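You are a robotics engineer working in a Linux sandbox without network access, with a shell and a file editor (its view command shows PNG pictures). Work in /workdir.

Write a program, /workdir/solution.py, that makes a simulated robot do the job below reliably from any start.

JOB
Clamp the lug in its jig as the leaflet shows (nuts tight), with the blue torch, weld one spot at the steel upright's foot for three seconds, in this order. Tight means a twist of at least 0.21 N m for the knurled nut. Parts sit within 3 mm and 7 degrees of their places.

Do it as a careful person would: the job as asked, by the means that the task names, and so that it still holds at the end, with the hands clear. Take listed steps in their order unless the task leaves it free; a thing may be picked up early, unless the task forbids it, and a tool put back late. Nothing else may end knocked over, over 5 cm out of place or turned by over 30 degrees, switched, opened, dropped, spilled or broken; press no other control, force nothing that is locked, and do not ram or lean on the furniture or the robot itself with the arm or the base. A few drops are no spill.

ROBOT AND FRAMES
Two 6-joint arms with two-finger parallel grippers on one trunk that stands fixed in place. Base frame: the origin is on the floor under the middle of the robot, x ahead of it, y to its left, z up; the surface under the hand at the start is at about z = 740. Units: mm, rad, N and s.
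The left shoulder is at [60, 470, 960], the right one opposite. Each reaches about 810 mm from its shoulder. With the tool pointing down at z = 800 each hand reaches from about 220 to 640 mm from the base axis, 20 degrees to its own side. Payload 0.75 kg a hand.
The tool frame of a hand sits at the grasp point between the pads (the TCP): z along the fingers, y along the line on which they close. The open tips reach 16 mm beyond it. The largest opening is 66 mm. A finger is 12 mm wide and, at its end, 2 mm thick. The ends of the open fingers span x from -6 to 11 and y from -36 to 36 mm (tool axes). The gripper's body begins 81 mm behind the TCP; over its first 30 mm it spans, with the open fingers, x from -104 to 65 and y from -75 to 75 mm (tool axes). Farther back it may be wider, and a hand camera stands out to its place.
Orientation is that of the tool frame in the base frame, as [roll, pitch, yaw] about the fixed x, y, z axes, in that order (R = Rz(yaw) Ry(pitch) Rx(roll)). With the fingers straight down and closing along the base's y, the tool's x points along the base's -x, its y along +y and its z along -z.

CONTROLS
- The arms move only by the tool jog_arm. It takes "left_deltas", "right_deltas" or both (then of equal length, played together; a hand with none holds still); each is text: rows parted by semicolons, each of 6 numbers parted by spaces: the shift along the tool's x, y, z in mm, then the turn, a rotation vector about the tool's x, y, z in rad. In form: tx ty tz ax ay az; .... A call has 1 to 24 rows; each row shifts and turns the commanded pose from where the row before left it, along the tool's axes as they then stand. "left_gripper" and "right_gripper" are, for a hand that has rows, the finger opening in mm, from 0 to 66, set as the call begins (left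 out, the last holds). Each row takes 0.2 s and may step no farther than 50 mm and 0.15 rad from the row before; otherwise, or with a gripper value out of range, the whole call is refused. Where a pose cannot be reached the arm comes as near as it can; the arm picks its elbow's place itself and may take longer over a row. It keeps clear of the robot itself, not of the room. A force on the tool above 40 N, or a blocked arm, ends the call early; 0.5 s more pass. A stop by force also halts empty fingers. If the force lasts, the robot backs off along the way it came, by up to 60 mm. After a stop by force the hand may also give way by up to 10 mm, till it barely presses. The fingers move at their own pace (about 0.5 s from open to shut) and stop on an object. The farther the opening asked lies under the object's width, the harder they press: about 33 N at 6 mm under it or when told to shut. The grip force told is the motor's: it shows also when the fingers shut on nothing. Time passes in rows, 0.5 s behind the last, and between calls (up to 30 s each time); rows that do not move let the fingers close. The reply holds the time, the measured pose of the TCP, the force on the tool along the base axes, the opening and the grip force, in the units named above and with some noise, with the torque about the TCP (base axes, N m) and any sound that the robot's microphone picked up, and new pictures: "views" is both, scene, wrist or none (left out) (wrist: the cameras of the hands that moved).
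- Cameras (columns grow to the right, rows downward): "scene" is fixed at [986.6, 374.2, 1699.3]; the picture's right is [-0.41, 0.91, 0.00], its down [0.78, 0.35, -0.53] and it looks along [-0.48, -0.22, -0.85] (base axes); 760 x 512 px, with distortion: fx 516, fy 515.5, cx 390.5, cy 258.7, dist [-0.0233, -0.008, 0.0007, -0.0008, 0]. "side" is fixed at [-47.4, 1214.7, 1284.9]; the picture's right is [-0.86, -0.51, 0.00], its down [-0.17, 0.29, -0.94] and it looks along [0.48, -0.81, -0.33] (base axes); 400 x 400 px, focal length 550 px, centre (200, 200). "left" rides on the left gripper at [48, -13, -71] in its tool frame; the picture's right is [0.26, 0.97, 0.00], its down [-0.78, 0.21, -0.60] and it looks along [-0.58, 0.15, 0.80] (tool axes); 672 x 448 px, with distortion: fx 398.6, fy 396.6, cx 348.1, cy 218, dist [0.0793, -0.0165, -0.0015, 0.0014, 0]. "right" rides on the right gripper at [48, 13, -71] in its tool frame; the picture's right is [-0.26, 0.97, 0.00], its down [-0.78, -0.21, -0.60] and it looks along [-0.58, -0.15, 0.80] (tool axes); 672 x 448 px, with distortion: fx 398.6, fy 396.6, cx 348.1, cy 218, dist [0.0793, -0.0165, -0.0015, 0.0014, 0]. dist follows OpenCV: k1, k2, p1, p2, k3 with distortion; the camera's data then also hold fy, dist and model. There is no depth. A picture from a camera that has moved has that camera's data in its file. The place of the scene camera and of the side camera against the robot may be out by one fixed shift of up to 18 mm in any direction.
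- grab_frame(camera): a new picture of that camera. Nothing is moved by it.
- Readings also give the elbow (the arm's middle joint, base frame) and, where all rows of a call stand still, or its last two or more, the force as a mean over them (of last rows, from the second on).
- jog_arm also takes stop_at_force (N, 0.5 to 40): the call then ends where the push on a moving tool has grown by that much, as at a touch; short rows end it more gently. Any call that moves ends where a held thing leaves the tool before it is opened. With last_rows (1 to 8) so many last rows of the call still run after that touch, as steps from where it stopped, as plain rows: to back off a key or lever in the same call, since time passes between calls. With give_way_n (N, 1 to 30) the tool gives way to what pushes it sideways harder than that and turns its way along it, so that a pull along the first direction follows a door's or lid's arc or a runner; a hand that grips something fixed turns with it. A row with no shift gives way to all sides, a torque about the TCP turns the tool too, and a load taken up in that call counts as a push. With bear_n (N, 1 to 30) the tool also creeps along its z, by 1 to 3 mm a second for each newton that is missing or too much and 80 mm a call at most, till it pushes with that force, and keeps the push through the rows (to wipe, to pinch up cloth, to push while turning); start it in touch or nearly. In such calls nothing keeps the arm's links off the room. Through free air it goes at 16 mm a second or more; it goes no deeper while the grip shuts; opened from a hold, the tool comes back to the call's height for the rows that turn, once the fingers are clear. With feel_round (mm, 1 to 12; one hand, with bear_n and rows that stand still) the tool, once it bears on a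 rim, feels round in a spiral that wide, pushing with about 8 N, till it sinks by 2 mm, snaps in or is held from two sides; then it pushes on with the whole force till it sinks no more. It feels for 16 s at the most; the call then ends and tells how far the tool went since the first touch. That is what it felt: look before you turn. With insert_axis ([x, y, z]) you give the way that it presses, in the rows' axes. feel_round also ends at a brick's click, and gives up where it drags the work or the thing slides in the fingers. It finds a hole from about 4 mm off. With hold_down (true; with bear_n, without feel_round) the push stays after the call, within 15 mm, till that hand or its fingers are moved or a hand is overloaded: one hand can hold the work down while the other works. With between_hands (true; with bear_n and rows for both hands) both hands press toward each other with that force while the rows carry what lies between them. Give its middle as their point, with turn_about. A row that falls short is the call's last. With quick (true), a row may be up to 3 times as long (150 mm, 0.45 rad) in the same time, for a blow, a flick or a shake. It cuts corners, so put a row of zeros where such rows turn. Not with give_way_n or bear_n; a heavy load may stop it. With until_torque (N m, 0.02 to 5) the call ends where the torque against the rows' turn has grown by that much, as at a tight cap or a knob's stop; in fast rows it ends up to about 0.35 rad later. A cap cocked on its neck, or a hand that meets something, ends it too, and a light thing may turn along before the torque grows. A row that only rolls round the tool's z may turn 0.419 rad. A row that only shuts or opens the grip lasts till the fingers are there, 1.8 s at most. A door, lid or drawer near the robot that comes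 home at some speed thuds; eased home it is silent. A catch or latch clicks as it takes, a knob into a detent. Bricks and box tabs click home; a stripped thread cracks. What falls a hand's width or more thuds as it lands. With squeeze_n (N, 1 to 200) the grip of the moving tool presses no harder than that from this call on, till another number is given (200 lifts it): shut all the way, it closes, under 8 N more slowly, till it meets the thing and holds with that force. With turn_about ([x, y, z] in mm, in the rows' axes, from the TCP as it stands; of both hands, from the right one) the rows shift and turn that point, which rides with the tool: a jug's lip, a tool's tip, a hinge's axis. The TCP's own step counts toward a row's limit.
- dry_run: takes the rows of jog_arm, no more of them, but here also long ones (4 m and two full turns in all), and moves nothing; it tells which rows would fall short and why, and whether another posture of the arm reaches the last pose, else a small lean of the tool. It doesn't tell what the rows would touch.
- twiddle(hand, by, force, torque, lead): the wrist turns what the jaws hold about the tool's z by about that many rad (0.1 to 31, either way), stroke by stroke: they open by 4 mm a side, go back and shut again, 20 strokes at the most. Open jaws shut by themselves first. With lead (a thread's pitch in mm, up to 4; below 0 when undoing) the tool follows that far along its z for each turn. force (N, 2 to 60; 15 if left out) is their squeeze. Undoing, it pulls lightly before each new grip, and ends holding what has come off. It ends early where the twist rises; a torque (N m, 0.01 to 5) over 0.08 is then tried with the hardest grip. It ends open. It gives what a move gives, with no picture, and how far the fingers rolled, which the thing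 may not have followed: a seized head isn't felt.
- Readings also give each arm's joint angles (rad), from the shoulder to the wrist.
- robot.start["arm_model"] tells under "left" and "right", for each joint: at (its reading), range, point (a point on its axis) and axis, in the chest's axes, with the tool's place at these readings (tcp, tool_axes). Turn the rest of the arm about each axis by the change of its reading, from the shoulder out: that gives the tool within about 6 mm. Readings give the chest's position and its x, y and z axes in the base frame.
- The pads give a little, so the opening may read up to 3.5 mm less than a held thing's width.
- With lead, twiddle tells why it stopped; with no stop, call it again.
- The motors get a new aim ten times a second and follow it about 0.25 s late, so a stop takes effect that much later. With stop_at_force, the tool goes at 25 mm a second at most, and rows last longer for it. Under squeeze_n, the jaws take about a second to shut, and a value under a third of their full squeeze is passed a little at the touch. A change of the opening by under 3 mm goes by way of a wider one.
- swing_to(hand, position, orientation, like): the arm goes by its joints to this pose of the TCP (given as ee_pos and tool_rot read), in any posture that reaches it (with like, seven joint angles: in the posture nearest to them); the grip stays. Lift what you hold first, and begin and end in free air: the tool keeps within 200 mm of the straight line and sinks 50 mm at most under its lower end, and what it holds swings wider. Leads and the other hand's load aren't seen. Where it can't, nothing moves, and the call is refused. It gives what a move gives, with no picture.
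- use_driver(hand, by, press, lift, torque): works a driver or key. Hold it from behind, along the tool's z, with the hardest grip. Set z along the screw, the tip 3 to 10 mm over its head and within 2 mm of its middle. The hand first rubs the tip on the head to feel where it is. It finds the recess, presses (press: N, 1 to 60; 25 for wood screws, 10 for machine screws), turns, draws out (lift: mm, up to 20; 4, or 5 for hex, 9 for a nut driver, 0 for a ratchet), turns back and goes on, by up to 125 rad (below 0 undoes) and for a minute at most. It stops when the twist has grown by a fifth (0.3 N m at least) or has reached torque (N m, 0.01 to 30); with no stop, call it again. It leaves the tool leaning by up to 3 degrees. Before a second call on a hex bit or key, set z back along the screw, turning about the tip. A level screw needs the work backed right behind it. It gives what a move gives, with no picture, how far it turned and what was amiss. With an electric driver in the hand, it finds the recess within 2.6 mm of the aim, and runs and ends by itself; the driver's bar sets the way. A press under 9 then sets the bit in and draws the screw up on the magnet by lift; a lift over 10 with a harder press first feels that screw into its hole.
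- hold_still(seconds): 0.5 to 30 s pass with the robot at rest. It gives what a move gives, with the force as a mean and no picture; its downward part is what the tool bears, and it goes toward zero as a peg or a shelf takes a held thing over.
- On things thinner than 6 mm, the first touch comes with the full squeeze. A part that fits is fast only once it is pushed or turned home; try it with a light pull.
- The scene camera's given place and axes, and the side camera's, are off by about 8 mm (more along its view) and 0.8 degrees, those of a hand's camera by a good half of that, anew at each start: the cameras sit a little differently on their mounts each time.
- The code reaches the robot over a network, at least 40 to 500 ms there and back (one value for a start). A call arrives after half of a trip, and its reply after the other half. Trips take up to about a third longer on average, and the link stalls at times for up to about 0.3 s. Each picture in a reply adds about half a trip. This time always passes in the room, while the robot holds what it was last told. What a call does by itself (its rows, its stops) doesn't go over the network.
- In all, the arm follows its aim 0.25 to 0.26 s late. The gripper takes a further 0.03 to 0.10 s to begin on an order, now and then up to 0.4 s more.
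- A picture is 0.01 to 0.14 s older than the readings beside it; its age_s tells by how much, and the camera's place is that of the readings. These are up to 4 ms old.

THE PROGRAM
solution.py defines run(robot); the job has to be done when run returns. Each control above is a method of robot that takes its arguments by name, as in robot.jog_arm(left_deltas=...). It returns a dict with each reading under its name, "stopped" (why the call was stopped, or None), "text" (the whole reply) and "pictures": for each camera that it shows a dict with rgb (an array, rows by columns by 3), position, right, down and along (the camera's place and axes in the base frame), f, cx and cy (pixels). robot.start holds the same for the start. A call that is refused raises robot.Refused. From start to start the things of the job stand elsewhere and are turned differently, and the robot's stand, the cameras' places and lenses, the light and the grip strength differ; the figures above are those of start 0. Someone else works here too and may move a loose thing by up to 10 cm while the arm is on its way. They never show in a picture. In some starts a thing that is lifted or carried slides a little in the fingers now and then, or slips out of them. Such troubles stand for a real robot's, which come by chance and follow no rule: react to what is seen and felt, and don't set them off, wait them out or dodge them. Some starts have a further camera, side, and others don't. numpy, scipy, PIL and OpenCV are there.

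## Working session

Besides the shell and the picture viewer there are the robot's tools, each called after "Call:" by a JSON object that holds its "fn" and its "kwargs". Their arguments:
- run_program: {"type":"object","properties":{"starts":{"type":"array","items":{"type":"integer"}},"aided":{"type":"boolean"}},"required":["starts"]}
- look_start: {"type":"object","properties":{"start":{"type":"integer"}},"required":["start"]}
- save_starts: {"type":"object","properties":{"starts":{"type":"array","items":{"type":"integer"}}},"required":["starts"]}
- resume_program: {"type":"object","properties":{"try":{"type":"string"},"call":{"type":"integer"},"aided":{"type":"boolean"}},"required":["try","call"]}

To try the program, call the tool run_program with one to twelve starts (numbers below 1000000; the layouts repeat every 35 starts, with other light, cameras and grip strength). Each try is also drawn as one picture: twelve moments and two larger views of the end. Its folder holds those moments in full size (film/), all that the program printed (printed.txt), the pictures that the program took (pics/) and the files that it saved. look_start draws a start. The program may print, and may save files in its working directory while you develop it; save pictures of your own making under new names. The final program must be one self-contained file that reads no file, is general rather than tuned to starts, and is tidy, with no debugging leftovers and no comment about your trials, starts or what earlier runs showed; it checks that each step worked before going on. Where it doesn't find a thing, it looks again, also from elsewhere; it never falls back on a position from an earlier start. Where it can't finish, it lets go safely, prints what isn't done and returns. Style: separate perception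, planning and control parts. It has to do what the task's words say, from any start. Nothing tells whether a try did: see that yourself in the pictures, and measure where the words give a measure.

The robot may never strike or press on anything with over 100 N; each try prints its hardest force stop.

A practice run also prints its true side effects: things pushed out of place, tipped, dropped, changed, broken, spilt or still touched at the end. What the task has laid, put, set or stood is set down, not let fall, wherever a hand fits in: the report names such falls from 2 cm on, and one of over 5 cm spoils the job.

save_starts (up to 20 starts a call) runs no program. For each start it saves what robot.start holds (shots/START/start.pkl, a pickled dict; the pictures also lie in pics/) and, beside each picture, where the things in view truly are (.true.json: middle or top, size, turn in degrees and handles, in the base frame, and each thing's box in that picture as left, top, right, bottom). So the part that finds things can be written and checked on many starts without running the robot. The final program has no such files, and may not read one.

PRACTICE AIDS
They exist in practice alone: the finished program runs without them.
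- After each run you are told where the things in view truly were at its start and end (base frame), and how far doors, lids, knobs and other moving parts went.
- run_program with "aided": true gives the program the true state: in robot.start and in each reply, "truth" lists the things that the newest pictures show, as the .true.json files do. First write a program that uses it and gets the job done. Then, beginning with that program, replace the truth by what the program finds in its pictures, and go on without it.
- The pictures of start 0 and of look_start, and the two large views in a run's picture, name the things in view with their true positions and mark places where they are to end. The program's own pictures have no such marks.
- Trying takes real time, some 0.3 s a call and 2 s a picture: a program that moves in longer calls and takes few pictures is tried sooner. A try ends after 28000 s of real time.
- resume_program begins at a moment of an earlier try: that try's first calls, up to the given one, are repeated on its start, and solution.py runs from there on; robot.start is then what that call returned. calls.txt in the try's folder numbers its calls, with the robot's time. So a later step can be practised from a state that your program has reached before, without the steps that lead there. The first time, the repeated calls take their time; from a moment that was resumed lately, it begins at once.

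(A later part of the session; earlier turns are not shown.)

```bash
cd /workdir; cat src/a_geom.py src/b_shapes.py src/d_hand.py
```

```text
"""Clamps the lug in its jig and tacks the upright's foot.

The world's origin lies on the table under the middle of the jig, with x along the jig and away from the robot.
"""
import contextlib
import functools
import itertools
from dataclasses import dataclass

import cv2
import numpy as np
from scipy.linalg import block_diag, cho_factor, cho_solve
from scipy.spatial import ConvexHull
from scipy.spatial.transform import Rotation

CHANCE = np.random.default_rng(0)


# ======================================================================================
# Geometry: poses are 4 x 4 matrices, lengths are in mm
# ======================================================================================

def pose(position=(0, 0, 0), rotation=None):
    """One pose, or an array of them for an array of positions."""
    T = np.zeros(np.shape(position)[:-1] + (4, 4)) + np.eye(4)
    T[..., :3, 3] = position
    if rotation is not None:
        T[..., :3, :3] = rotation
    return T


def shift(x=0.0, y=0.0, z=0.0):
    return pose((x, y, z))


def turns(axis, angles):
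    """Rotation matrices about the x (0), y (1) or z (2) axis, for one angle in rad or an array of them."""
    i, j = (axis + 1) % 3, (axis + 2) % 3
    R = np.zeros(np.shape(angles) + (3, 3))
    R[..., axis, axis] = 1
    R[..., i, i] = R[..., j, j] = np.cos(angles)
    R[..., j, i] = np.sin(angles)
    R[..., i, j] = -R[..., j, i]
    return R


def turn(axis, degrees):
    return pose(np.zeros(np.shape(degrees) + (3,)), turns(axis, np.radians(degrees)))


rx, ry, rz = (functools.partial(turn, axis) for axis in range(3))


def inv(T):
    return pose(-T[:3, :3].T @ T[:3, 3], T[:3, :3].T)


def apply(T, points):
    return np.asarray(points, float) @ T[:3, :3].T + T[:3, 3]


def apply_each(poses, points):
    return points @ np.swapaxes(poses[..., :3, :3], -1, -2) + poses[..., None, :3, 3]


def to_step(T):
    """A pose as six numbers: its shift and its rotation vector."""
    return np.r_[T[:3, 3], Rotation.from_matrix(T[:3, :3]).as_rotvec()]


def from_step(step):
    step = np.asarray(step, float)
    return pose(step[..., :3], Rotation.from_rotvec(step[..., 3:]).as_matrix())


def apart(A, B):
    """The distance (mm) and the angle (degrees) between two poses."""
    step = to_step(inv(A) @ B)
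    return np.linalg.norm(step[:3]), np.degrees(np.linalg.norm(step[3:]))


def bearing(vector):
    return np.degrees(np.arctan2(vector[1], vector[0]))


def wrap(degrees):
    return (degrees + 180.0) % 360.0 - 180.0


def unit(vectors):
    vectors = np.asarray(vectors, float)
    return vectors / np.maximum(np.linalg.norm(vectors, axis=-1, keepdims=True), 1e-9)


def spread(mm, degrees):
    """Six standard deviations of a pose; each argument is one number or three."""
    return np.r_[np.ones(3) * mm, np.radians(np.ones(3) * degrees)]


def rectangle(x, y, length, width):
    return np.array([[-1, -1], [1, -1], [1, 1], [-1, 1]]) * [length / 2, width / 2] + [x, y]


def circle(x, y, diameter, sides=24, phase=0.0):
    a = np.radians(phase) + np.arange(sides) * 2 * np.pi / sides
    return np.c_[np.cos(a), np.sin(a)] * diameter / 2 + [x, y]


class Prism:
    """An anticlockwise outline with holes, drawn out from z0 to z1 in the frame `place`."""

    CELL = 0.25

    def __init__(self, outline, z0, z1, holes=(), place=np.eye(4), top=1.0, foot=1.0, sides=1.0):
        self.rings = [np.asarray(outline, float)] + [np.asarray(h, float)[::-1] for h in holes]
        self.place, self.hull = place, ConvexHull(self.rings[0]).equations
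        self.trust = (top, foot, sides)
        self.low = np.r_[self.rings[0].min(0), z0]
        self.high = np.r_[self.rings[0].max(0), z1]
        size = np.ceil((self.high - self.low)[1::-1] / self.CELL).astype(int) + 1
        filled = np.zeros(size, np.uint8)
        cv2.fillPoly(filled, [np.round((r - self.low[:2]) / self.CELL).astype(np.int32) for r in self.rings], 1)
        self.filled = cv2.erode(filled, np.ones((3, 3), np.uint8), borderValue=0) > 0

    def edges(self):
        """Rows of: start, end, the two faces' normals, whether it is only a contour, and its weight."""
        rows, up = [], np.array([0.0, 0.0, 1.0])
        top, foot, sides = self.trust
        for ring in self.rings:
            corners = np.c_[ring, np.zeros(len(ring))]
            normals = np.cross(unit(np.roll(corners, -1, 0) - corners), up)
            for a, b, n, before in zip(corners, np.roll(corners, -1, 0), normals, np.roll(normals, 1, 0)):
                low, high = up * self.low[2], up * self.high[2]
                rows.append(np.r_[a + high, b + high, n, up, 0, top])
                rows.append(np.r_[a + low, b + low, n, -up, 0, foot])
                rows.append(np.r_[a + low, a + high, n, before, n @ before > 0.95, sides])
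        rows = np.array([row for row in rows if row[13] > 0]).reshape(-1, 14)
        for k in range(0, 12, 3):
            rows[:, k:k + 3] = rows[:, k:k + 3] @ self.place[:3, :3].T + self.place[:3, 3] * (k < 6)
        return rows

    def holds(self, points):
        """Which points (in the prism's own frame) lie in its material."""
        inside = np.all((points > self.low + 0.1) & (points < self.high - 0.1), axis=-1)
        cells = np.round((points[inside][:, :2] - self.low[:2]) / self.CELL).astype(int)
        inside[inside] = self.filled[cells[:, 1], cells[:, 0]]
        return inside

    def distance(self, points):
        """About how far points (in the prism's own frame) lie outside the prism's hull."""
        aside = (points[:, :2] @ self.hull[:, :2].T + self.hull[:, 2]).max(1)
        beyond = np.maximum(self.low[2] - points[:, 2], points[:, 2] - self.high[2])
        return np.hypot(aside.clip(0), beyond.clip(0)) + np.maximum(aside, beyond).clip(None, 0)

    def hides(self, eye, points):
        """Which points the prism hides from the eye."""
        back = inv(self.place)
        eye, points = apply(back, eye), apply(back, points)
        ways = eye - points + 1e-9
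        a, b = (self.low - points) / ways, (self.high - points) / ways
        first, last = np.minimum(a, b).max(1).clip(0), np.maximum(a, b).min(1).clip(None, 1)
        hidden = last > first + 1e-4
        if hidden.any():
            t = first[hidden, None] + (last - first)[hidden, None] * np.linspace(0.03, 0.97, 14)
            hidden[hidden] = self.holds(points[hidden, None] + t[..., None] * ways[hidden, None]).any(1)
        return hidden


class Shape:
    """A rigid thing made of prisms, and of lines that show from every side."""

    def __init__(self, *prisms, lines=()):
        self.prisms = prisms
        self.edges = np.vstack([p.edges() for p in prisms] + [np.r_[a, b, 0, 0, 1, 0, 0, -1, 0, 1] for a, b in lines])
        self.corners = np.unique(self.edges[:, :6].reshape(-1, 3), axis=0)
        self.corners = self.corners[ConvexHull(self.corners).vertices]
        self.size = np.linalg.norm(self.corners, axis=1).max()
        self.middle = (self.corners.min(0) + self.corners.max(0)) / 2
        self.radius = np.linalg.norm(self.corners - self.middle, axis=1).max()

    def resting(self, attitude):
        """The pose with this attitude in which the shape touches the table, with its middle over the origin."""
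        return shift(*-apply(attitude, self.middle)[:2], -apply(attitude, self.corners)[:, 2].min()) @ attitude

# ======================================================================================
# The things of the job. Each frame has z up and its origin on the face that the thing rests on.
# ======================================================================================

JIG_TOP = 20.0
PLATE_TOP = JIG_TOP + 8.0
STUD_X, STUD_TOP = 73.7, JIG_TOP + 27.5
NOZZLE = shift(84) @ ry(135) @ shift(z=71.5)  # the nozzle's mouth on the torch, with z pointing out of it
CRADLE = shift(z=76)  # the torch in its stand


def block(x, y, length, width, z0, z1, **trust):
    return Prism(rectangle(x, y, length, width), z0, z1, **trust)


def peg(x, y, diameter, flat, z0, z1):
    """A pin whose chamfer leaves a flat top."""
    return [Prism(circle(x, y, diameter), z0, z1 - 0.8, top=0, foot=0.3, sides=0.6),
            Prism(circle(x, y, flat), z1 - 0.8, z1, foot=0, sides=0)]


def jig_shape():
    prisms = [block(0, 0, 249.6, 129.6, 0, JIG_TOP - 0.9, foot=0.4)]
    for end in (-1, 1):
        prisms += peg(48 * end, -19, 7.6, 6.2, JIG_TOP, JIG_TOP + 7)
        prisms += peg(STUD_X * end, 0, 7.7, 6.4, JIG_TOP, STUD_TOP)
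        prisms += peg(98 * end, 0, 5.9, 4.8, PLATE_TOP, JIG_TOP + 18.7)
        prisms += [block(98 * end, 0, 23.0, 25.2, JIG_TOP, PLATE_TOP - 0.2, foot=0.4)]
        prisms += [Prism(circle(112.3 * end, y, 10.2), JIG_TOP, JIG_TOP + 3.6, top=0.5, foot=0, sides=0)
                   for y in (-52.4, 52.4)]
    return Shape(*prisms)


def board_shape():
    return Shape(block(0, 0, 190, 190, 0, 7.7), block(0, 45, 190, 80, 7.7, 16.2),
                 *[block(x, -50, 8, 70, 7.7, 20, top=0.5, foot=0.3) for x in (-35, 35)],
                 *[block(x, 45, 6, length, 16.2, 16.3, top=1e-6, foot=0, sides=0)
                   for x, length in ((-60, 40), (0, 16), (60, 16))])


def plate_shape():
    holes = [circle(x, -19, 8.6) for x in (-48, 48)] + [rectangle(x, 12, 6.6, 16.6) for x in (-25, 25)]
    return Shape(Prism(rectangle(0, 0, 120, 58), 0, 8, holes + [rectangle(0, -6, 40.6, 6.6)], foot=0.5))


def gusset_shape():
    outline = [(-15, 0), (-8, 0), (-8, -7.4), (8, -7.4), (8, 0), (15, 0), (15, 9.8), (-5, 36.2), (-15, 36.2)]
    return Shape(Prism(outline, -3, 3, place=rz(90) @ rx(90)))


def upright_shape():
    arc = np.radians(np.linspace(21, 159, 13))
    side = np.array([(20, -7.4), (20, 0), (35, 0), (35, 11.8)])
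    outline = np.vstack([side, 21.8 * np.c_[np.cos(arc), np.sin(arc)] + [0, 42.4], side[::-1] * [-1, 1]])
    return Shape(Prism(outline, -3, 3, [circle(0, 43.2, 16.3)], rx(90)))


def torch_shape():
    """The torch's origin lies on the handle's axis under the trigger, and x points to the nozzle."""
    def rounded(size, radius):
        return np.vstack([circle(x, y, 2 * radius, phase=180 + 90 * k)[:7]
                          for k, (x, y) in enumerate(rectangle(0, 0, size - 2 * radius, size - 2 * radius))])
    return Shape(Prism(rounded(32, 8.6), -107, 15, place=ry(90), top=0, foot=0),
                 Prism(rounded(24, 4), -112, 20, place=ry(90), top=0.3, foot=0.3, sides=0),
                 block(0, 0, 35.3, 15.6, 16, 22.4, sides=0),
                 Prism(circle(0, 0, 18), -141, -113, place=ry(90), top=0, foot=0, sides=0),
                 Prism(circle(0, 0, 21.8), 21, 37.6, place=ry(90), foot=0),
                 Prism(circle(0, 0, 11.8), 37.6, 80, place=ry(90), top=0),
                 Prism(circle(0, 0, 17.9), -44, -14, place=NOZZLE, top=0),
                 Prism(circle(0, 0, 13.9), -3, 0, place=NOZZLE, foot=0))


def stand_shape():
    side = np.array([(22, 4.7), (22, 62), (28.4, 76.4), (24.2, 76.4), (17.5, 62), (17.5, 60)])
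    fork = np.vstack([side, side[::-1] * [-1, 1]])
    return Shape(block(-41.5, 0, 137.6, 68.6, 0, 4.7, foot=0.5),
                 *[Prism(fork, x - 4, x + 4, place=rz(90) @ rx(90), top=0.5, foot=0.5) for x in (-92.2, 10.8)])


def hose_shape():
    """The room that the hose takes where it hangs from the torch in its stand to the table; it isn't looked for."""
    path = np.array([(83, 0, 76), (26, -2, 66), (-32, -18, 40), (-72, -52, 16), (-84, -88, 8)])
    return Shape(*[Prism(rectangle(0, 0, 28, 18), -4, np.linalg.norm(way) + 4, top=0, foot=0, sides=1e-6,
                         place=pose(start) @ rz(bearing(way)) @ ry(np.degrees(np.arccos(unit(way)[2]))))
                   for start, way in zip(path, np.diff(path, axis=0))])


@dataclass(eq=False)
class Pinch:
    """A way to hold a thing: the fingertips meet along the y axis of a frame, and come from its upper half."""
    frame: np.ndarray
    width: float
    cost: float = 0.0
    spare: float = 14.0  # how much wider the fingers come
    lean: float = 90.0  # how far they may lean about that axis
    level: bool = False  # whether the hand has to work level to set the thing upright


@dataclass(eq=False)
class Kind:
    name: str
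    shape: Shape
    tint: tuple = None  # the logarithms of red over green and of green over blue
    pinches: tuple = ()
    rests: tuple = (shift(),)  # the attitudes in which it stays on a table, the upright one first
    twins: tuple = (shift(),)  # turns that leave it the same
    entry: float = 0.0  # how high above its seat it meets its pins or its slot
    caught: float = 0.0  # from what height on these guide it
    depth: float = 0.0  # to what height it sinks by itself
    aside: float = 0.0  # how far along y it keeps off its neighbours on the way down


JIG = Kind("jig", jig_shape())
STAND = Kind("stand", stand_shape())
HOSE = Kind("hose", hose_shape())
BOARD = Kind("board", board_shape(), tint=(0.18, 0.29))
PLATE = Kind("plate", plate_shape(), entry=7, caught=6.7, twins=(shift(), shift(z=8) @ ry(180)),
             pinches=[Pinch(shift(x, 0, 6.5), 58, abs(x) / 30) for x in (0, -25, 25)])
CLAMP = Kind("clamp", Shape(Prism(rectangle(0, 0, 62, 22), 0, 12, [circle(-4, 0, 9), circle(20, 0, 7)])),
             tint=(0.8, 0.1), entry=19.5, caught=11.3, twins=(shift(), shift(z=12) @ rx(180)),
             rests=(shift(), rx(90), ry(90), ry(-90)),
             pinches=[Pinch(shift(x, 0, z), 22, abs(x) / 150) for x, z in ((0, 7), (-12, 9), (-23, 9), (20, 9))]
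             + [Pinch(shift(z=7) @ rz(90), 62, 2), Pinch(shift(z=6) @ rx(90), 12)])
NUT = Kind("nut", Shape(Prism(circle(0, 0, 29.0), 6, 18, [circle(0, 0, 9.2)]),
                        Prism(circle(0, 0, 16.4), 0, 6, [circle(0, 0, 9.2)], top=0)),
           tint=(0.16, 0.66), entry=8, caught=7, depth=6, twins=rz(np.arange(0, 360, 15)),
           rests=(shift(), ry(90), ry(180), ry(44)),
           pinches=[Pinch(shift(z=10.5) @ rx(side), 29.5) for side in (0, 180)])
UPRIGHT = Kind("upright", upright_shape(), entry=7.3, caught=4, aside=-4,
               twins=(shift(), rz(180)), rests=(shift(), rx(90), ry(111)),
               pinches=[Pinch(shift(z=56), 6)]  # lying flat, it is taken with one finger in its eye
               + [Pinch(shift(z=43.2) @ ry(angle) @ shift(0, 0.4, 13.9) @ rx(-90), 15.3, 4, spare=10, lean=10, level=True)
                  for angle in (0, -35, 35, -69, 69)])
GUSSET = Kind("gusset", gusset_shape(), entry=7.3, caught=4, aside=9,
              rests=(shift(), ry(90), ry(-90), rx(90), rx(-127)),
              pinches=[Pinch(shift(0, -3, 16) @ rz(90), 6)]
              + [Pinch(shift(x, 0, 5), 30, 4 + abs(x) / 30) for x in (-3.6, -0.9, 0.9, 3.6)])
TORCH = Kind("torch", torch_shape(), tint=(-0.32, -0.46), entry=17, rests=(ry(-9), rx(90), rx(-90)),
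             pinches=[Pinch(shift(-45, 0, -5), 32)])

# What stands together at the start. The first of each set is found by its colour, which lies around the set's origin.
SETS = {BOARD: [(BOARD, shift()), (PLATE, shift(0, -50, 20)), (UPRIGHT, shift(-60, 45, 16.6) @ rz(90)),
                (GUSSET, shift(0, 45.5, 16.6)), (GUSSET, shift(60, 45.5, 16.6))],
        TORCH: [(TORCH, shift(45) @ CRADLE), (STAND, shift(45)), (HOSE, shift(-180))],
        CLAMP: [(CLAMP, shift())],
        NUT: [(NUT, shift())]}

# The leaflet: each part and its seat on the jig, in order.
LEAFLET = [(PLATE, shift(z=JIG_TOP)),
           (CLAMP, shift(STUD_X + 4, 0, PLATE_TOP)), (CLAMP, rz(180) @ shift(STUD_X + 4, 0, PLATE_TOP)),
           (NUT, shift(STUD_X, 0, PLATE_TOP + 12)), (NUT, shift(-STUD_X, 0, PLATE_TOP + 12)),
           (UPRIGHT, shift(0, -6, PLATE_TOP)),
           (GUSSET, shift(25, 12.3, PLATE_TOP)), (GUSSET, shift(-25, 12.3, PLATE_TOP))]
CORNER = np.array([0.0, -9.0, PLATE_TOP])  # the upright's foot, on the side without gussets


# ======================================================================================
# Perception: the hands in the pictures
# ======================================================================================

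PAD = np.array([3.0, 0.0, 14.0])  # where the fingertips pinch, in the tool frame
# Corners of the finger on the tool's +y side, with the gripper shut (tool frame).
FINGER = dict(tip=(8.0, 0.1, 16.8), tip_back=(-1.7, -0.1, 16.3), tip_out=(7.8, 1.8, 17.0), root=(18.3, 6.4, -37.7),
              root_out=(18.1, 23.6, -33.3), root_back=(-22.1, 5.5, -40.7), window=(1.8, 1.9, -0.8),
              window_front=(10.0, 6.4, -43.5), window_back=(-12.3, 5.7, -40.7))
FINGER_LINES = [("tip", "tip_back"), ("tip_back", "root_back"), ("tip", "tip_out"), ("tip_out", "root_out"),
                ("tip", "root"), ("window", "window_front"), ("window", "window_back")]
FINGER_HULLS = [ConvexHull(points).equations for points in (
    [*FINGER.values(), (-1.7, 1.8, 16.3), (-30, 7.5, -63), (-30, 30, -63), (10, 8, -63), (10, 30, -63)],
    [(x, y, z) for x, z in circle(15.5, -49.0, 19.6, 12) for y in (7.3, 28.0)] + [(18, 6.4, -37), (18, 25, -37)])]
HAND_PROFILE = [(40, -66), (58, -66), (65, -81), (55, -100), (45, -120), (35, -140), (35, -170), (35, -200), (-35, -200),
                (-55, -179), (-75, -158), (-95, -137), (-114, -116), (-105, -96), (-85, -92), (-65, -88), (-45, -84)]
HAND_BODY = np.array([(x, y, z) for y in (0, 22) for x, z in HAND_PROFILE] + [(22, 52, -81), (-35, 52, -81)], float)
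RAIL_END = [(x, 75, z) for x in (19, 0, -19) for z in (-75, -98)]
HAND_HULLS = FINGER_HULLS + [ConvexHull(HAND_BODY - [0, 15, 0]).equations]


def finger_outline(gap):
    def corner(name, side):
        return (np.array(FINGER[name]) + [0, gap / 2, 0]) * [1, side, 1]
    return Shape(lines=[(corner(a, side), corner(b, side)) for a, b in FINGER_LINES for side in (-1, 1)])


def hand_blocks(eye, rays, tool, gap, hulls):
    """How many times its length each ray goes from the eye before it meets a hand."""
    rays = (rays @ tool[:3, :3]).astype(np.float32)
    depths = np.full(len(rays), View.FAR, np.float32)
    for planes, side in itertools.product(hulls, (-1, 1)):
        origin = apply(inv(tool), eye) * [1, side, 1] - [0, gap / 2, 0]
        enters, leaves = np.zeros(len(rays), np.float32), np.full(len(rays), View.FAR, np.float32)
        for plane in planes:
            rate = rays @ np.float32(plane[:3] * [1, side, 1]) + 1e-9
            depth = -np.float32(plane[:3] @ origin + plane[3]) / rate
            np.maximum(enters, depth, out=enters, where=rate < 0)
            np.minimum(leaves, depth, out=leaves, where=rate > 0)
        np.minimum(depths, enters, out=depths, where=enters < leaves)
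    return depths


def mask_hand(view, tool, gap, hulls):
    """Note in a view where a hand blocks the sight."""
    rows, columns = view.sight.shape
    u, v = np.meshgrid(np.arange(0.5, columns, 2), np.arange(0.5, rows, 2))
    depths = hand_blocks(view.camera[:3, 3], view.rays(np.c_[u.ravel(), v.ravel()]), tool, gap, hulls)
    depths = cv2.resize(depths.reshape(u.shape), (columns, rows), interpolation=cv2.INTER_NEAREST)
    view.sight = np.minimum(view.sight, cv2.erode(depths, np.ones((7, 7), np.uint8)))


def camera_pose(picture):
    u, _, v = np.linalg.svd(np.array([picture["right"], picture["down"], picture["along"]], float).T)
    return pose(picture["position"], u @ v)


def true_mount(picture, tool, gap):
    """Where the camera is in the tool frame, from a picture of the open fingers and the tool's pose as it was read."""
    view, fingers, options = View(picture, None), Body(finger_outline(gap), Frame(np.eye(4))), []
    for guess in itertools.product((-5, 5), (-5, 5), (-18, -9, 0, 9, 18)):
        mount = view.frame = Frame(inv(tool) @ camera_pose(picture) @ pose(guess), spread([9, 9, 15], 0.4))
        search([view], [fingers], mount, step_grid([7, 7, 6, 0, 0, 0], [0.7, 0.7, 1.5, 1, 1, 1]), 3)
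        support = Fit([view], [fingers], (12, 8, 6, 4, 3, 3)).support()[0]
        options.append((mount.local, support))
    return max(options, key=lambda option: option[1])[0]
```

```bash
cd /workdir; cat src/g_plan.py
```

```text
# ======================================================================================
# Planning: hand poses and the room around them
# ======================================================================================

OPEN = 66.0
STANDOFF = 13.0  # from the nozzle to the corner
LEANS = np.array([0, 10, 20, 28, 35, 41, 45, 49, 55, 62, 70, 80, 90])
TABLE_EDGE = -185.0  # its x on the robot's side
STROKE_STEP = 6  # degrees between the poses of a hand that turns a nut
MOVE_COST = 1.5  # of taking a thing and setting it down, on top of the strain at both ends


class Trouble(Exception):
    """A step that did not work, and how many attempts it is worth."""

    def __init__(self, what, attempts=5):
        super().__init__(what)
        self.attempts = attempts


def hand_at(heading, lean, flipped):
    """The tool pose that pinches at the origin, its fingers leaning from straight down toward a heading.

    A flipped hand has its camera on the heading's side.
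    """
    return rz(heading) @ ry(180 - lean) @ rz(180 * flipped) @ pose(-PAD)


# The tool's poses on the torch: of the hand that holds it, and of the one that squeezes its trigger from the side.
HOLDS = np.array([TORCH.pinches[0].frame @ hand_at(0, lean, flipped) for lean in (0, 15, 30) for flipped in (0, 1)])
SQUEEZES = np.array([shift(4, 0, 1) @ rx(cant) @ rz(heading) @ rx(90) @ hand_at(0, 90, flipped)
                     for heading in range(-130, -69, 15) for cant in (0, 6, 12) for flipped in (0, 1)])


def backed(tools, mm):
    return tools @ shift(z=-mm)


def opening_for(pinch):
    return min(OPEN, pinch.width + pinch.spare)


@functools.cache
def grasps_of(kind):
    """The tool's poses on a thing, and the pinch of each."""
    grasps = [(pinch.frame @ hand_at(0, lean, flipped), pinch) for pinch in kind.pinches
              for lean in np.union1d(LEANS, -LEANS) if abs(lean) <= pinch.lean for flipped in (0, 1)]
    return [np.array(column) for column in zip(*grasps)]


def hand_points(gap):
    """Points on the outside of a hand, in the tool frame."""
    finger = [np.linspace(FINGER[a], FINGER[b], 5) for a, b in FINGER_LINES[1:2] + FINGER_LINES[3:5]]
    finger += [[(25, 8, -49), (25, 28, -49), (-30, 8, -63), (-30, 30, -63)]]
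    half = np.vstack([np.vstack(finger) + [0, gap / 2, 0], HAND_BODY, RAIL_END])
    return np.vstack([half, half * [1, -1, 1]])


def clearance(tools, gap, things):
    """For each tool pose, the room between the hand and the table, the things or the work area's bounds.

    Parts of the hand far from the fingertips count as nearer than they are.
    """
    local = hand_points(gap)
    points = apply_each(tools, local)
    x, y, z = np.moveaxis(points, -1, 0)
    tips = apply_each(tools, PAD[None])
    far_bound = np.maximum(140, tips[..., 0] + 60 - 0.5 * tips[..., 2].clip(50)) + 0.3 * z
    near_bound = WORK_AREA[0, 0] - (z - 120).clip(0, 100)
    room = np.min([z, room_at(points, things), y - WORK_AREA[0, 1], far_bound - x, x - near_bound], 0)
    return (room - 0.06 * np.linalg.norm((local - PAD)[:, ::2], axis=1)).min(-1)


def arm_balls(arm, postures, gap):
    """Balls (x, y, z, radius) that hold the hand and the forearm, for each posture."""
    finger = np.array([(3, 2, 10, 8), (2, 6, -10, 14), (0, 13, -35, 22), (0, 20, -62, 30)]) + [0, gap / 2, 0, 0]
    half = np.vstack([finger, (-5, 45, -100, 35)])
    local = np.vstack([half, half * [1, -1, 1, 1], (52, 0, -82, 30), (-82, 0, -112, 42)]
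                      + [(0, 0, z, 45) for z in (-110, -155, -200)])
    tools, elbows = arm.calibration.limbs(postures)
    hand = apply_each(tools, local[:, :3])
    forearm = hand[..., -1:, :] + (elbows[..., None, :] - hand[..., -1:, :]) * np.linspace(0.2, 1, 5)[:, None]
    centres = np.concatenate([hand, forearm], -2)
    return np.concatenate([centres, np.r_[local[:, 3], [42] * 5][:, None] + 0 * centres[..., :1]], -1)


def room_between(a, b):
    """The room between two sets of balls."""
    a, b = a[..., :, None, :], b[..., None, :, :]
    return (np.linalg.norm(a[..., :3] - b[..., :3], axis=-1) - a[..., 3] - b[..., 3]).min((-1, -2))


def within_reach(arm, tool):
    """The posture for a tool pose, drawn in toward the shoulder where the elbow would be nearly straight."""
    tools, elbow = arm.calibration.limbs(arm.calibration.rough_joints(tool)[0])
    inward = unit((elbow - backed(tools, arm.chain.links[2])[:3, 3]) * [1, 1, 0])
    postures = arm.calibration.rough_joints(np.array([pose(inward * mm) @ tool for mm in range(0, 200, 5)]))[0]
    return postures[np.argmax((postures[:, 2] > 0.42) & (postures[:, 1] < Chain.LEAN))].clip(Chain.LOW, Chain.HIGH)


def rest_posture(arm):
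    """Drawn back before its own shoulder, out of the other arm's way."""
    return np.array([0.0, -0.12, 2.0, 0.0, 1.26, np.clip(arm.wanted[5], -2.6, 2.6)])


def eye_poses(arm, target, elevations, distances, things=(), floor=TALLEST):
    """Tool poses from which an arm's camera sees a point: the poses, their postures and the joints' margins."""
    tools = []
    for azimuth, elevation, distance, flipped in itertools.product(range(0, 360, 15), elevations, distances, (0, 1)):
        tool = hand_at(azimuth + 180, 90 - elevation + (22 if flipped else -22), flipped)
        tool[:3, 3] = target + apply(rz(azimuth) @ ry(-elevation), (distance, 0, 0)) - tool[:3, :3] @ arm.mount[:3, 3]
        tools.append(tool)
    postures, margins = arm.calibration.rough_joints(tools := np.array(tools))
    good = (margins > 0.12) & (abs(postures[:, 3]) < 1.75) & (apply_each(tools, hand_points(OPEN))[..., 2].min(1) > floor)
    good[good] = clearance(tools[good], OPEN, things) > 20
    return tools[good], postures[good], margins[good]


# ======================================================================================
# Planning: the steps of the job
# ======================================================================================

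@dataclass
class Move:
    """One arm takes a thing with a grasp (the tool's pose on it) and sets it down at a goal."""
    cost: float
    arm: object = None
    thing: Thing = None
    grasp: np.ndarray = None
    pinch: Pinch = None  # without one the thing is held askew, and may turn in the fingers
    goal: np.ndarray = None
    final: bool = False


def best(moves):
    return min(moves, key=lambda move: move.cost, default=Move(np.inf))


def strain(arm, tools, rise):
    """How hard it is for an arm to work at each tool pose, to come down on it from `rise`, and to see what it does."""
    margin = arm.calibration.margin(tools)
    near = tools[margin > 0]
    margin[margin > 0] = arm.calibration.margin(near, backed(near, 35), shift(z=rise) @ near)
    level_gaze = 1 + tools[..., 2, :3] @ arm.mount[:3, 2]
    return np.where(margin > 0, 0.1 / (margin.clip(0, 0.3) + 0.02) + 0.25 * level_gaze + abs(tools[..., 2, 1]), np.inf)


def cheapest_way(strains, costs):
    """The way of a thing from place 0 to place 1, given the strain of each grasp (columns) at each place (rows).

    Gives its cost, its places and its first grasp.
    """
    left = np.where(np.arange(len(strains)) == 1, 0, np.inf)
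    for _ in range(5):
        onward = strains + left[:, None]
        totals = strains + onward.min(0) + costs
        left = np.minimum(left, totals.min(1))
    way = [0]
    while way[-1] != 1 and left[0] < np.inf:
        way.append(onward[:, totals[way[-1]].argmin()].argmin())
    return left[0], way, totals[0].argmin()


def weld_places():
    """The torch's poses with its nozzle pointing into the corner, and how awkward each is.

    The farther a torch is both swung and rolled, the more it tends to turn in the fingers.
    """
    yaws, pitches, rolls = np.mgrid[20:161:5, -5:31:5, -50:51:5].reshape(3, -1)
    places = rz(yaws) @ ry(pitches) @ rx(rolls) @ pose(-NOZZLE[:3, 3])
    aims = places[:, :3, :3] @ NOZZLE[:3, 2]
    places = pose(CORNER - STANDOFF * unit(aims + unit([0, 1, -1]))) @ places
    along, across = abs(aims[:, 0]), abs(bearing(aims.T[1:]) + 45)
    costs = 0.4 * along + 0.012 * across + abs((90 - yaws) * np.sin(np.radians(rolls))) / 25
    apt = (along < 0.5) & (across < 14)
    return places[apt], costs[apt]


class Planner:
    def __init__(self, bench, arms):
        self.bench, self.arms = bench, arms

    def route(self, arm, end):
        """The postures on an arm's way to another: up, over the things, and down."""
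        ends = arm.calibration.limbs(np.array([arm.wanted, end]))[0]
        local = hand_points(OPEN)
        if arm.held:
            local = np.vstack([local, apply(arm.hold, arm.held.shape.corners)])
        lowest = apply_each(ends, local)[..., 2].min(1)
        for height in range(70, 260, 20):
            stops = [within_reach(arm, shift(z=height - low) @ tool) if low < height else q
                     for low, tool, q in zip(lowest, ends, (arm.wanted, end))]
            points = apply_each(arm.calibration.limbs(np.linspace(*stops, 20))[0], local)
            if np.all(points[..., 2] > self.bench.skyline(points, arm.held) + 30):
                break
        return stops + [end]

    def overlook(self, arm, target, distance):
        """A posture from which the arm looks down on a point as steeply as it can, if there is one."""
        tools, postures, margins = eye_poses(arm, target, (88, 75, 62, 50), (distance,))
        steepness = (apply_each(tools, arm.mount[None, :3, 3])[:, 0, 2] - target[2]) / distance
        scores = steepness + 0.3 * margins.clip(0, 0.3) - 0.04 * np.abs(postures - arm.q).sum(1)
        return postures[scores.argmax()] if len(scores) else None

    def around(self, arm, thing):
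        """Three postures from which the arm sees a thing from different sides, the steepest last."""
        distances = max(170, 1.8 * thing.shape.radius) + np.array([0, 40, 90])
        tools, postures, _ = eye_poses(arm, thing.middle, (80, 60, 42), distances, self.bench.things, 50)
        if not len(tools):
            return []
        cameras = apply_each(tools, arm.mount[None, :3, 3])[:, 0]
        hidden = [any(t.hides(camera, thing.middle[None]) for t in self.bench.besides(thing)) for camera in cameras]
        ways, costs = unit(cameras - thing.middle), np.linalg.norm(cameras - thing.middle, axis=1) / 400 + hidden
        chosen = [np.argmin(costs - ways[:, 2])]
        for _ in range(2):
            chosen.append(np.argmin(costs + (ways @ ways[chosen].T).max(1)))
        return postures[chosen[::-1]]

    def side_view(self, arm, way, whim=0.0):
        """A posture from which the arm sees the upright, with its camera lying a given way from it."""
        tools, postures, _ = eye_poses(arm, CORNER + [0, 10, 15], (35, 45, 55), (190, 220), self.bench.things, 80)
        ways = unit(apply_each(tools, arm.mount[None, :3, 3])[:, 0] - CORNER)
        return postures[np.argmax(ways @ unit(way) + CHANCE.uniform(0, whim, len(ways)))]

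    def lesson(self, arm):
        """The posture from which a sighting of the jig would teach the arm's calibration most."""
        sure = bool(arm.calibration.sightings)
        _, postures, margins = eye_poses(arm, (0, 0, JIG_TOP), (80, 68, 56, 45), (230, 260) if sure else (300,))
        postures = postures[margins > min(0.25, np.median(margins))]
        doubts = np.array([arm.calibration.doubt(q) for q in postures]) @ [1, 3] * sure
        return postures[np.argmax(np.log(doubts + 1) - 0.12 * np.abs(postures - arm.q).sum(1))]

    def viewpoint(self, helper, worker, tools, target):
        """A posture from which the helper sees `target`, a thing, while the worker takes the poses `tools`.

        It should look from the worker's side, as the worker's own camera can't.
        """
        side = tools[0][:3, 0 if abs(tools[0][2, 1]) > 0.7 else 1]
        things = self.bench.besides(worker.held) + [target]
        points = apply(target.place, target.shape.edges[::1 + len(target.shape.edges) // 60, :3] * [1, 1, 0.6])
        middle = target.place[:3, 3]
        eyes, postures, margins = eye_poses(helper, middle, (25, 38, 52), (190, 240, 300), things, 0)
        busy = arm_balls(worker, worker.calibration.rough_joints(np.array(tools))[0], OPEN).reshape(-1, 4)
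        cameras = apply_each(eyes, helper.mount[None, :3, 3])[:, 0]
        distances = np.linalg.norm(cameras - middle, axis=1)
        scores = (0.5 + np.abs(unit(cameras - middle) @ side)) * (190 / distances) * (0.7 + margins.clip(0, 0.3))
        options = []
        for k in np.argsort(-scores):
            if len(options) < 25 and room_between(arm_balls(helper, postures[k], OPEN), busy) > 25:
                stops = [helper.wanted] + self.route(helper, postures[k])
                way = np.vstack([np.linspace(a, b, 6) for a, b in itertools.pairwise(stops)])
                if room_between(arm_balls(helper, way, OPEN), busy).min() > 20:
                    free = hand_blocks(cameras[k], points - cameras[k], tools[0], OPEN, HAND_HULLS) > 1
                    for thing in self.bench.besides(worker.held):
                        free &= ~thing.hides(cameras[k], points)
                    options.append((scores[k] * free.mean() ** 2, k))
        return postures[max(options)[1]] if options else None

    def _strains(self, kind, places, things=None, taking=False):
        """For each place, twin, arm and grasp, the strain; with `things`, also that of a tight fit between them."""
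        grasps, pinches = grasps_of(kind)
        tools = (places[:, None] @ np.array(kind.twins))[:, :, None] @ grasps
        apt = (tools[..., 2, 2] < -0.4) & (abs(tools[..., 2, 1]) < (0.7 if taking else 0.1))
        apt |= (tools[..., 2, 2] < 0.05) & [pinch.level for pinch in pinches]
        strains = np.full(apt.shape + (2,), np.inf, np.float32)
        strains[apt] = np.stack([strain(arm, tools[apt], kind.entry + 25) for arm in self.arms], -1)
        for pinch in kind.pinches if things else ():
            apt = np.isfinite(strains.min(-1)) & (pinches == pinch)
            path = [tools[apt], backed(tools[apt], 25), backed(tools[apt], 50), shift(z=25) @ tools[apt]]
            room = np.min([clearance(tools[apt], pinch.width, things), *clearance(np.array(path), opening_for(pinch), things)], 0)
            strains[apt] += np.where(room > -2 * taking, 0.15 * (2.5 - room).clip(0) - room.clip(None, 0), np.inf)[:, None]
        return np.concatenate([strains[..., 0], strains[..., 1]], -1)

    def _free_spots(self, thing, rests):
        """Poses in which a thing could rest on the table beside the jig."""
        cells = np.moveaxis(np.mgrid[-400:400:4, -400:400:4, 8:60:20], 0, -1)
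        free = (room_at(cells, self.bench.besides(thing)) > 9).all(-1) & (cells[..., 0, 0] > TABLE_EDGE + 10)
        spots = pose(CHANCE.uniform((-140, -200, 0), (80, 300, 0), (20000, 3))) @ rz(CHANCE.uniform(0, 360, 20000))
        spots = spots @ CHANCE.choice(np.array([thing.shape.resting(rest) for rest in rests]), len(spots))
        for point in itertools.product(*np.linspace(thing.shape.corners.min(0), thing.shape.corners.max(0), 6).T):
            spots = spots[free[tuple(np.round(apply_each(spots, np.array([point]))[:, 0, :2].T / 4 + 100).astype(int))]]
        return spots[:int(2000 * len(rests) / len(thing.kind.twins) ** 0.6)]

    def _first_move(self, thing, seat, spots, whim):
        """The first move of the cheapest way to the seat, which may lead over the spots."""
        kind, others = thing.kind, self.bench.besides(thing)
        (grasps, pinches), places = grasps_of(kind), np.array([thing.place, seat, *spots])
        checked = {0: self._strains(kind, places[:1], others, taking=True)[0],
                   1: self._strains(kind, seat @ rz([0, -40] if kind is NUT else [0]), others).max(0) * 2}
        strains = np.vstack([self._strains(kind, places[k:k + 50]).min(1) for k in range(0, len(places), 50)])
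        costs = np.tile([pinch.cost for pinch in pinches], 2) + MOVE_COST + CHANCE.uniform(0, whim, 2 * len(grasps))
        while True:
            strains[list(checked)] = [row.min(0) for row in checked.values()]
            cost, way, choice = cheapest_way(strains, costs)
            if cost == np.inf or len(checked) > 300:
                return Move(np.inf)
            if set(way) <= set(checked):
                break
            checked |= {k: self._strains(kind, places[k:k + 1], others)[0] for k in way if k not in checked}
        here, there = (kind.twins[checked[k][:, choice].argmin()] for k in way[:2])
        side, k = divmod(choice, len(grasps))
        return Move(cost, self.arms[side], thing, here @ grasps[k], pinches[k], places[way[1]] @ there @ inv(here),
                    way[1] == 1)

    def put_aside(self, arm, thing, grasp):
        """The move that sets a thing down nearby, the same way up, where it is easy to take again."""
        rests = [rest @ twin for rest in thing.kind.rests for twin in thing.kind.twins]
        spots = self._free_spots(thing, [max(rests, key=lambda rest: rest[2, :3] @ thing.place[2, :3])])[:600]
        costs = strain(arm, spots @ grasp, 40) + np.linalg.norm(spots[:, :3, 3] - thing.place[:3, 3], axis=1) / 500
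        costs[clearance(shift(z=3) @ spots @ grasp, OPEN, self.bench.besides(thing)) < 0] = np.inf
        costs += [self._strains(thing.kind, spot @ rz([-30, 30])).min((1, 2)).mean().clip(0, 9) if cost < np.inf else 0
                  for spot, cost in zip(spots, costs)]
        return Move(costs.min(), arm, thing, grasp, None, spots[costs.argmin()])

    def _tug(self, arm, thing, whim):
        """A move that brings a thing nearer which no hand can take squarely."""
        skews, leans, flips = np.array(list(itertools.product(range(-40, 41, 5), [*LEANS, *-LEANS], (0, 1)))).T
        grasps = np.array([pinch.frame @ hand_at(skews, leans, flips) for pinch in thing.kind.pinches if pinch.width < 35])
        costs = strain(arm, thing.place @ grasps, 40) + abs(skews) / 25 + CHANCE.uniform(0, whim, grasps.shape[:2])
        costs += np.linalg.norm(apply_each(grasps, PAD[None])[..., 0, :] - thing.shape.middle, axis=-1) / 15
        costs[clearance(thing.place @ grasps, OPEN, self.bench.besides(thing)) < 0] = np.inf
        move = self.put_aside(arm, thing, grasps.reshape(-1, 4, 4)[costs.argmin()])
        move.cost += costs.min()
        return move

    def next_move(self, things, seat, whim):
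        """How to bring one of the things to the seat, or else to a spot from where that is easier.

        Up to `whim` is added at random to the cost of each grasp, so that one that failed isn't tried for ever.
        """
        kind = things[0].kind
        move = best(self._first_move(thing, seat, [], whim) for thing in things)
        for rests, bearable in ((kind.rests[:1], 6), (kind.rests, 16)):
            if move.cost > bearable:
                move = best([move] + [self._first_move(t, seat, self._free_spots(t, rests), whim) for t in things])
        if move.cost == np.inf and kind is CLAMP:
            move = best(self._tug(arm, thing, whim) for thing in things for arm in self.arms)
        if move.cost == np.inf:
            raise Trouble(f"no hand can bring the {kind.name} to its seat")
        return move

    def strokes(self, nut, whim):
        """The arm, and the hand's poses on the nut, for the longest clockwise stroke; higher up with a `whim`."""
        options, headings = [], np.arange(360, -360, -STROKE_STEP)
        for arm, lean, flipped in itertools.product(self.arms, LEANS[LEANS < 60], (0, 1)):
            grasps = shift(z=min(12, 8.5 + 5 * whim)) @ hand_at(headings, lean, flipped)
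            tools = shift(*nut.place[:2, 3], PLATE_TOP + 12) @ grasps
            postures, margins = arm.calibration.rough_joints(tools)
            good = (margins > 0.07) & (np.abs(postures - np.roll(postures, 1, 0)).max(1) < 0.4)
            good &= clearance(tools, opening_for(NUT.pinches[0]), self.bench.besides(nut)) > 1.5
            for run in np.split(np.arange(len(headings)), np.flatnonzero(~good)):
                spare = max(0, len(run) - 26) // 2
                options.append((min(len(run) - 2, 24) * (1 - lean / 110), arm, grasps[run[1 + spare:len(run) - spare]]))
        score, arm, grasps = max(options, key=lambda option: option[0])
        if score < 1:
            raise Trouble("no hand can turn the nut")
        return arm, grasps

    def _weld_at(self, place, torch, holder, holds):
        """The easiest way for the hands to work the torch at a place: its move, and the pose on its trigger."""
        other, (pinch,) = self.arms[holder is self.arms[0]], TORCH.pinches
        holding, squeezing = place @ holds, place @ SQUEEZES
        reach = np.minimum(holder.calibration.margin(holding, shift(0, -25, 25) @ holding)[:, None],
                           other.calibration.margin(squeezing, backed(squeezing, 70)))
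        if not np.any(reach > 0.05):
            return Move(np.inf), None
        balls = [arm_balls(arm, arm.calibration.rough_joints(tools)[0], gap)
                 for arm, tools, gap in ((holder, holding, pinch.width), (other, squeezing, OPEN))]
        room = np.minimum(room_between(balls[0][:, None], balls[1][None]) / 14,
                          clearance(squeezing, OPEN, self.bench.besides(torch)) / 25)
        ease = np.minimum(reach / 0.25, room).clip(None, 1)
        costs = np.where(ease > 0.2, 1 - ease + 0.1 * SQUEEZES[:, 0, 0] + abs(SQUEEZES[:, 1, 1]), np.inf)
        i, j = np.unravel_index(costs.argmin(), costs.shape)
        return Move(costs[i, j], holder, torch, holds[i], pinch, place), SQUEEZES[j]

    def weld(self, torch, whim=0.0):
        """The move that aims the torch at the corner, and the other hand's pose on the torch's trigger.

        A torch that is in a hand already keeps its grasp and, as far as it can, its attitude.
        """
        places, costs = weld_places()
        holders = {arm: inv(arm.hold)[None] for arm in self.arms if arm.held is torch}
        if holders:
            costs = 0.3 * costs + 2 * np.linalg.norm(mismatch(torch.place, places)[:, 3:], axis=1)
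        else:
            holders = {arm: HOLDS[arm.calibration.margin(torch.place @ HOLDS) > 0.08] for arm in self.arms}
        costs = costs + CHANCE.uniform(0, whim, len(costs))
        chosen = Move(np.inf), None
        for k, holder in itertools.product(np.argsort(costs), holders):
            if costs[k] < chosen[0].cost and len(holders[holder]):
                move, squeeze = self._weld_at(places[k], torch, holder, holders[holder])
                move.cost += costs[k]
                chosen = min(chosen, (move, squeeze), key=lambda option: option[0].cost)
        if chosen[0].cost == np.inf:
            raise Trouble("the hands can't work the torch at the corner")
        return chosen


def sweep(side):
    """Points that cover the work area, those on one side (the sign of y) first."""
    half = [(-20, 190), (-20, 430), (-130, 480), (-130, 300), (-130, 130), (120, 130), (120, 300), (120, 480)]
    return [(x, y * side) for x, y in half] + [(0, 0)] + [(x, -y * side) for x, y in half]


def sweep_from(point):
    """A point, others around it, and then the whole work area."""
    return [point[:2], *circle(*point[:2], 150, 4), *sorted(sweep(1), key=lambda xy: np.linalg.norm(xy - point[:2]))]
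```

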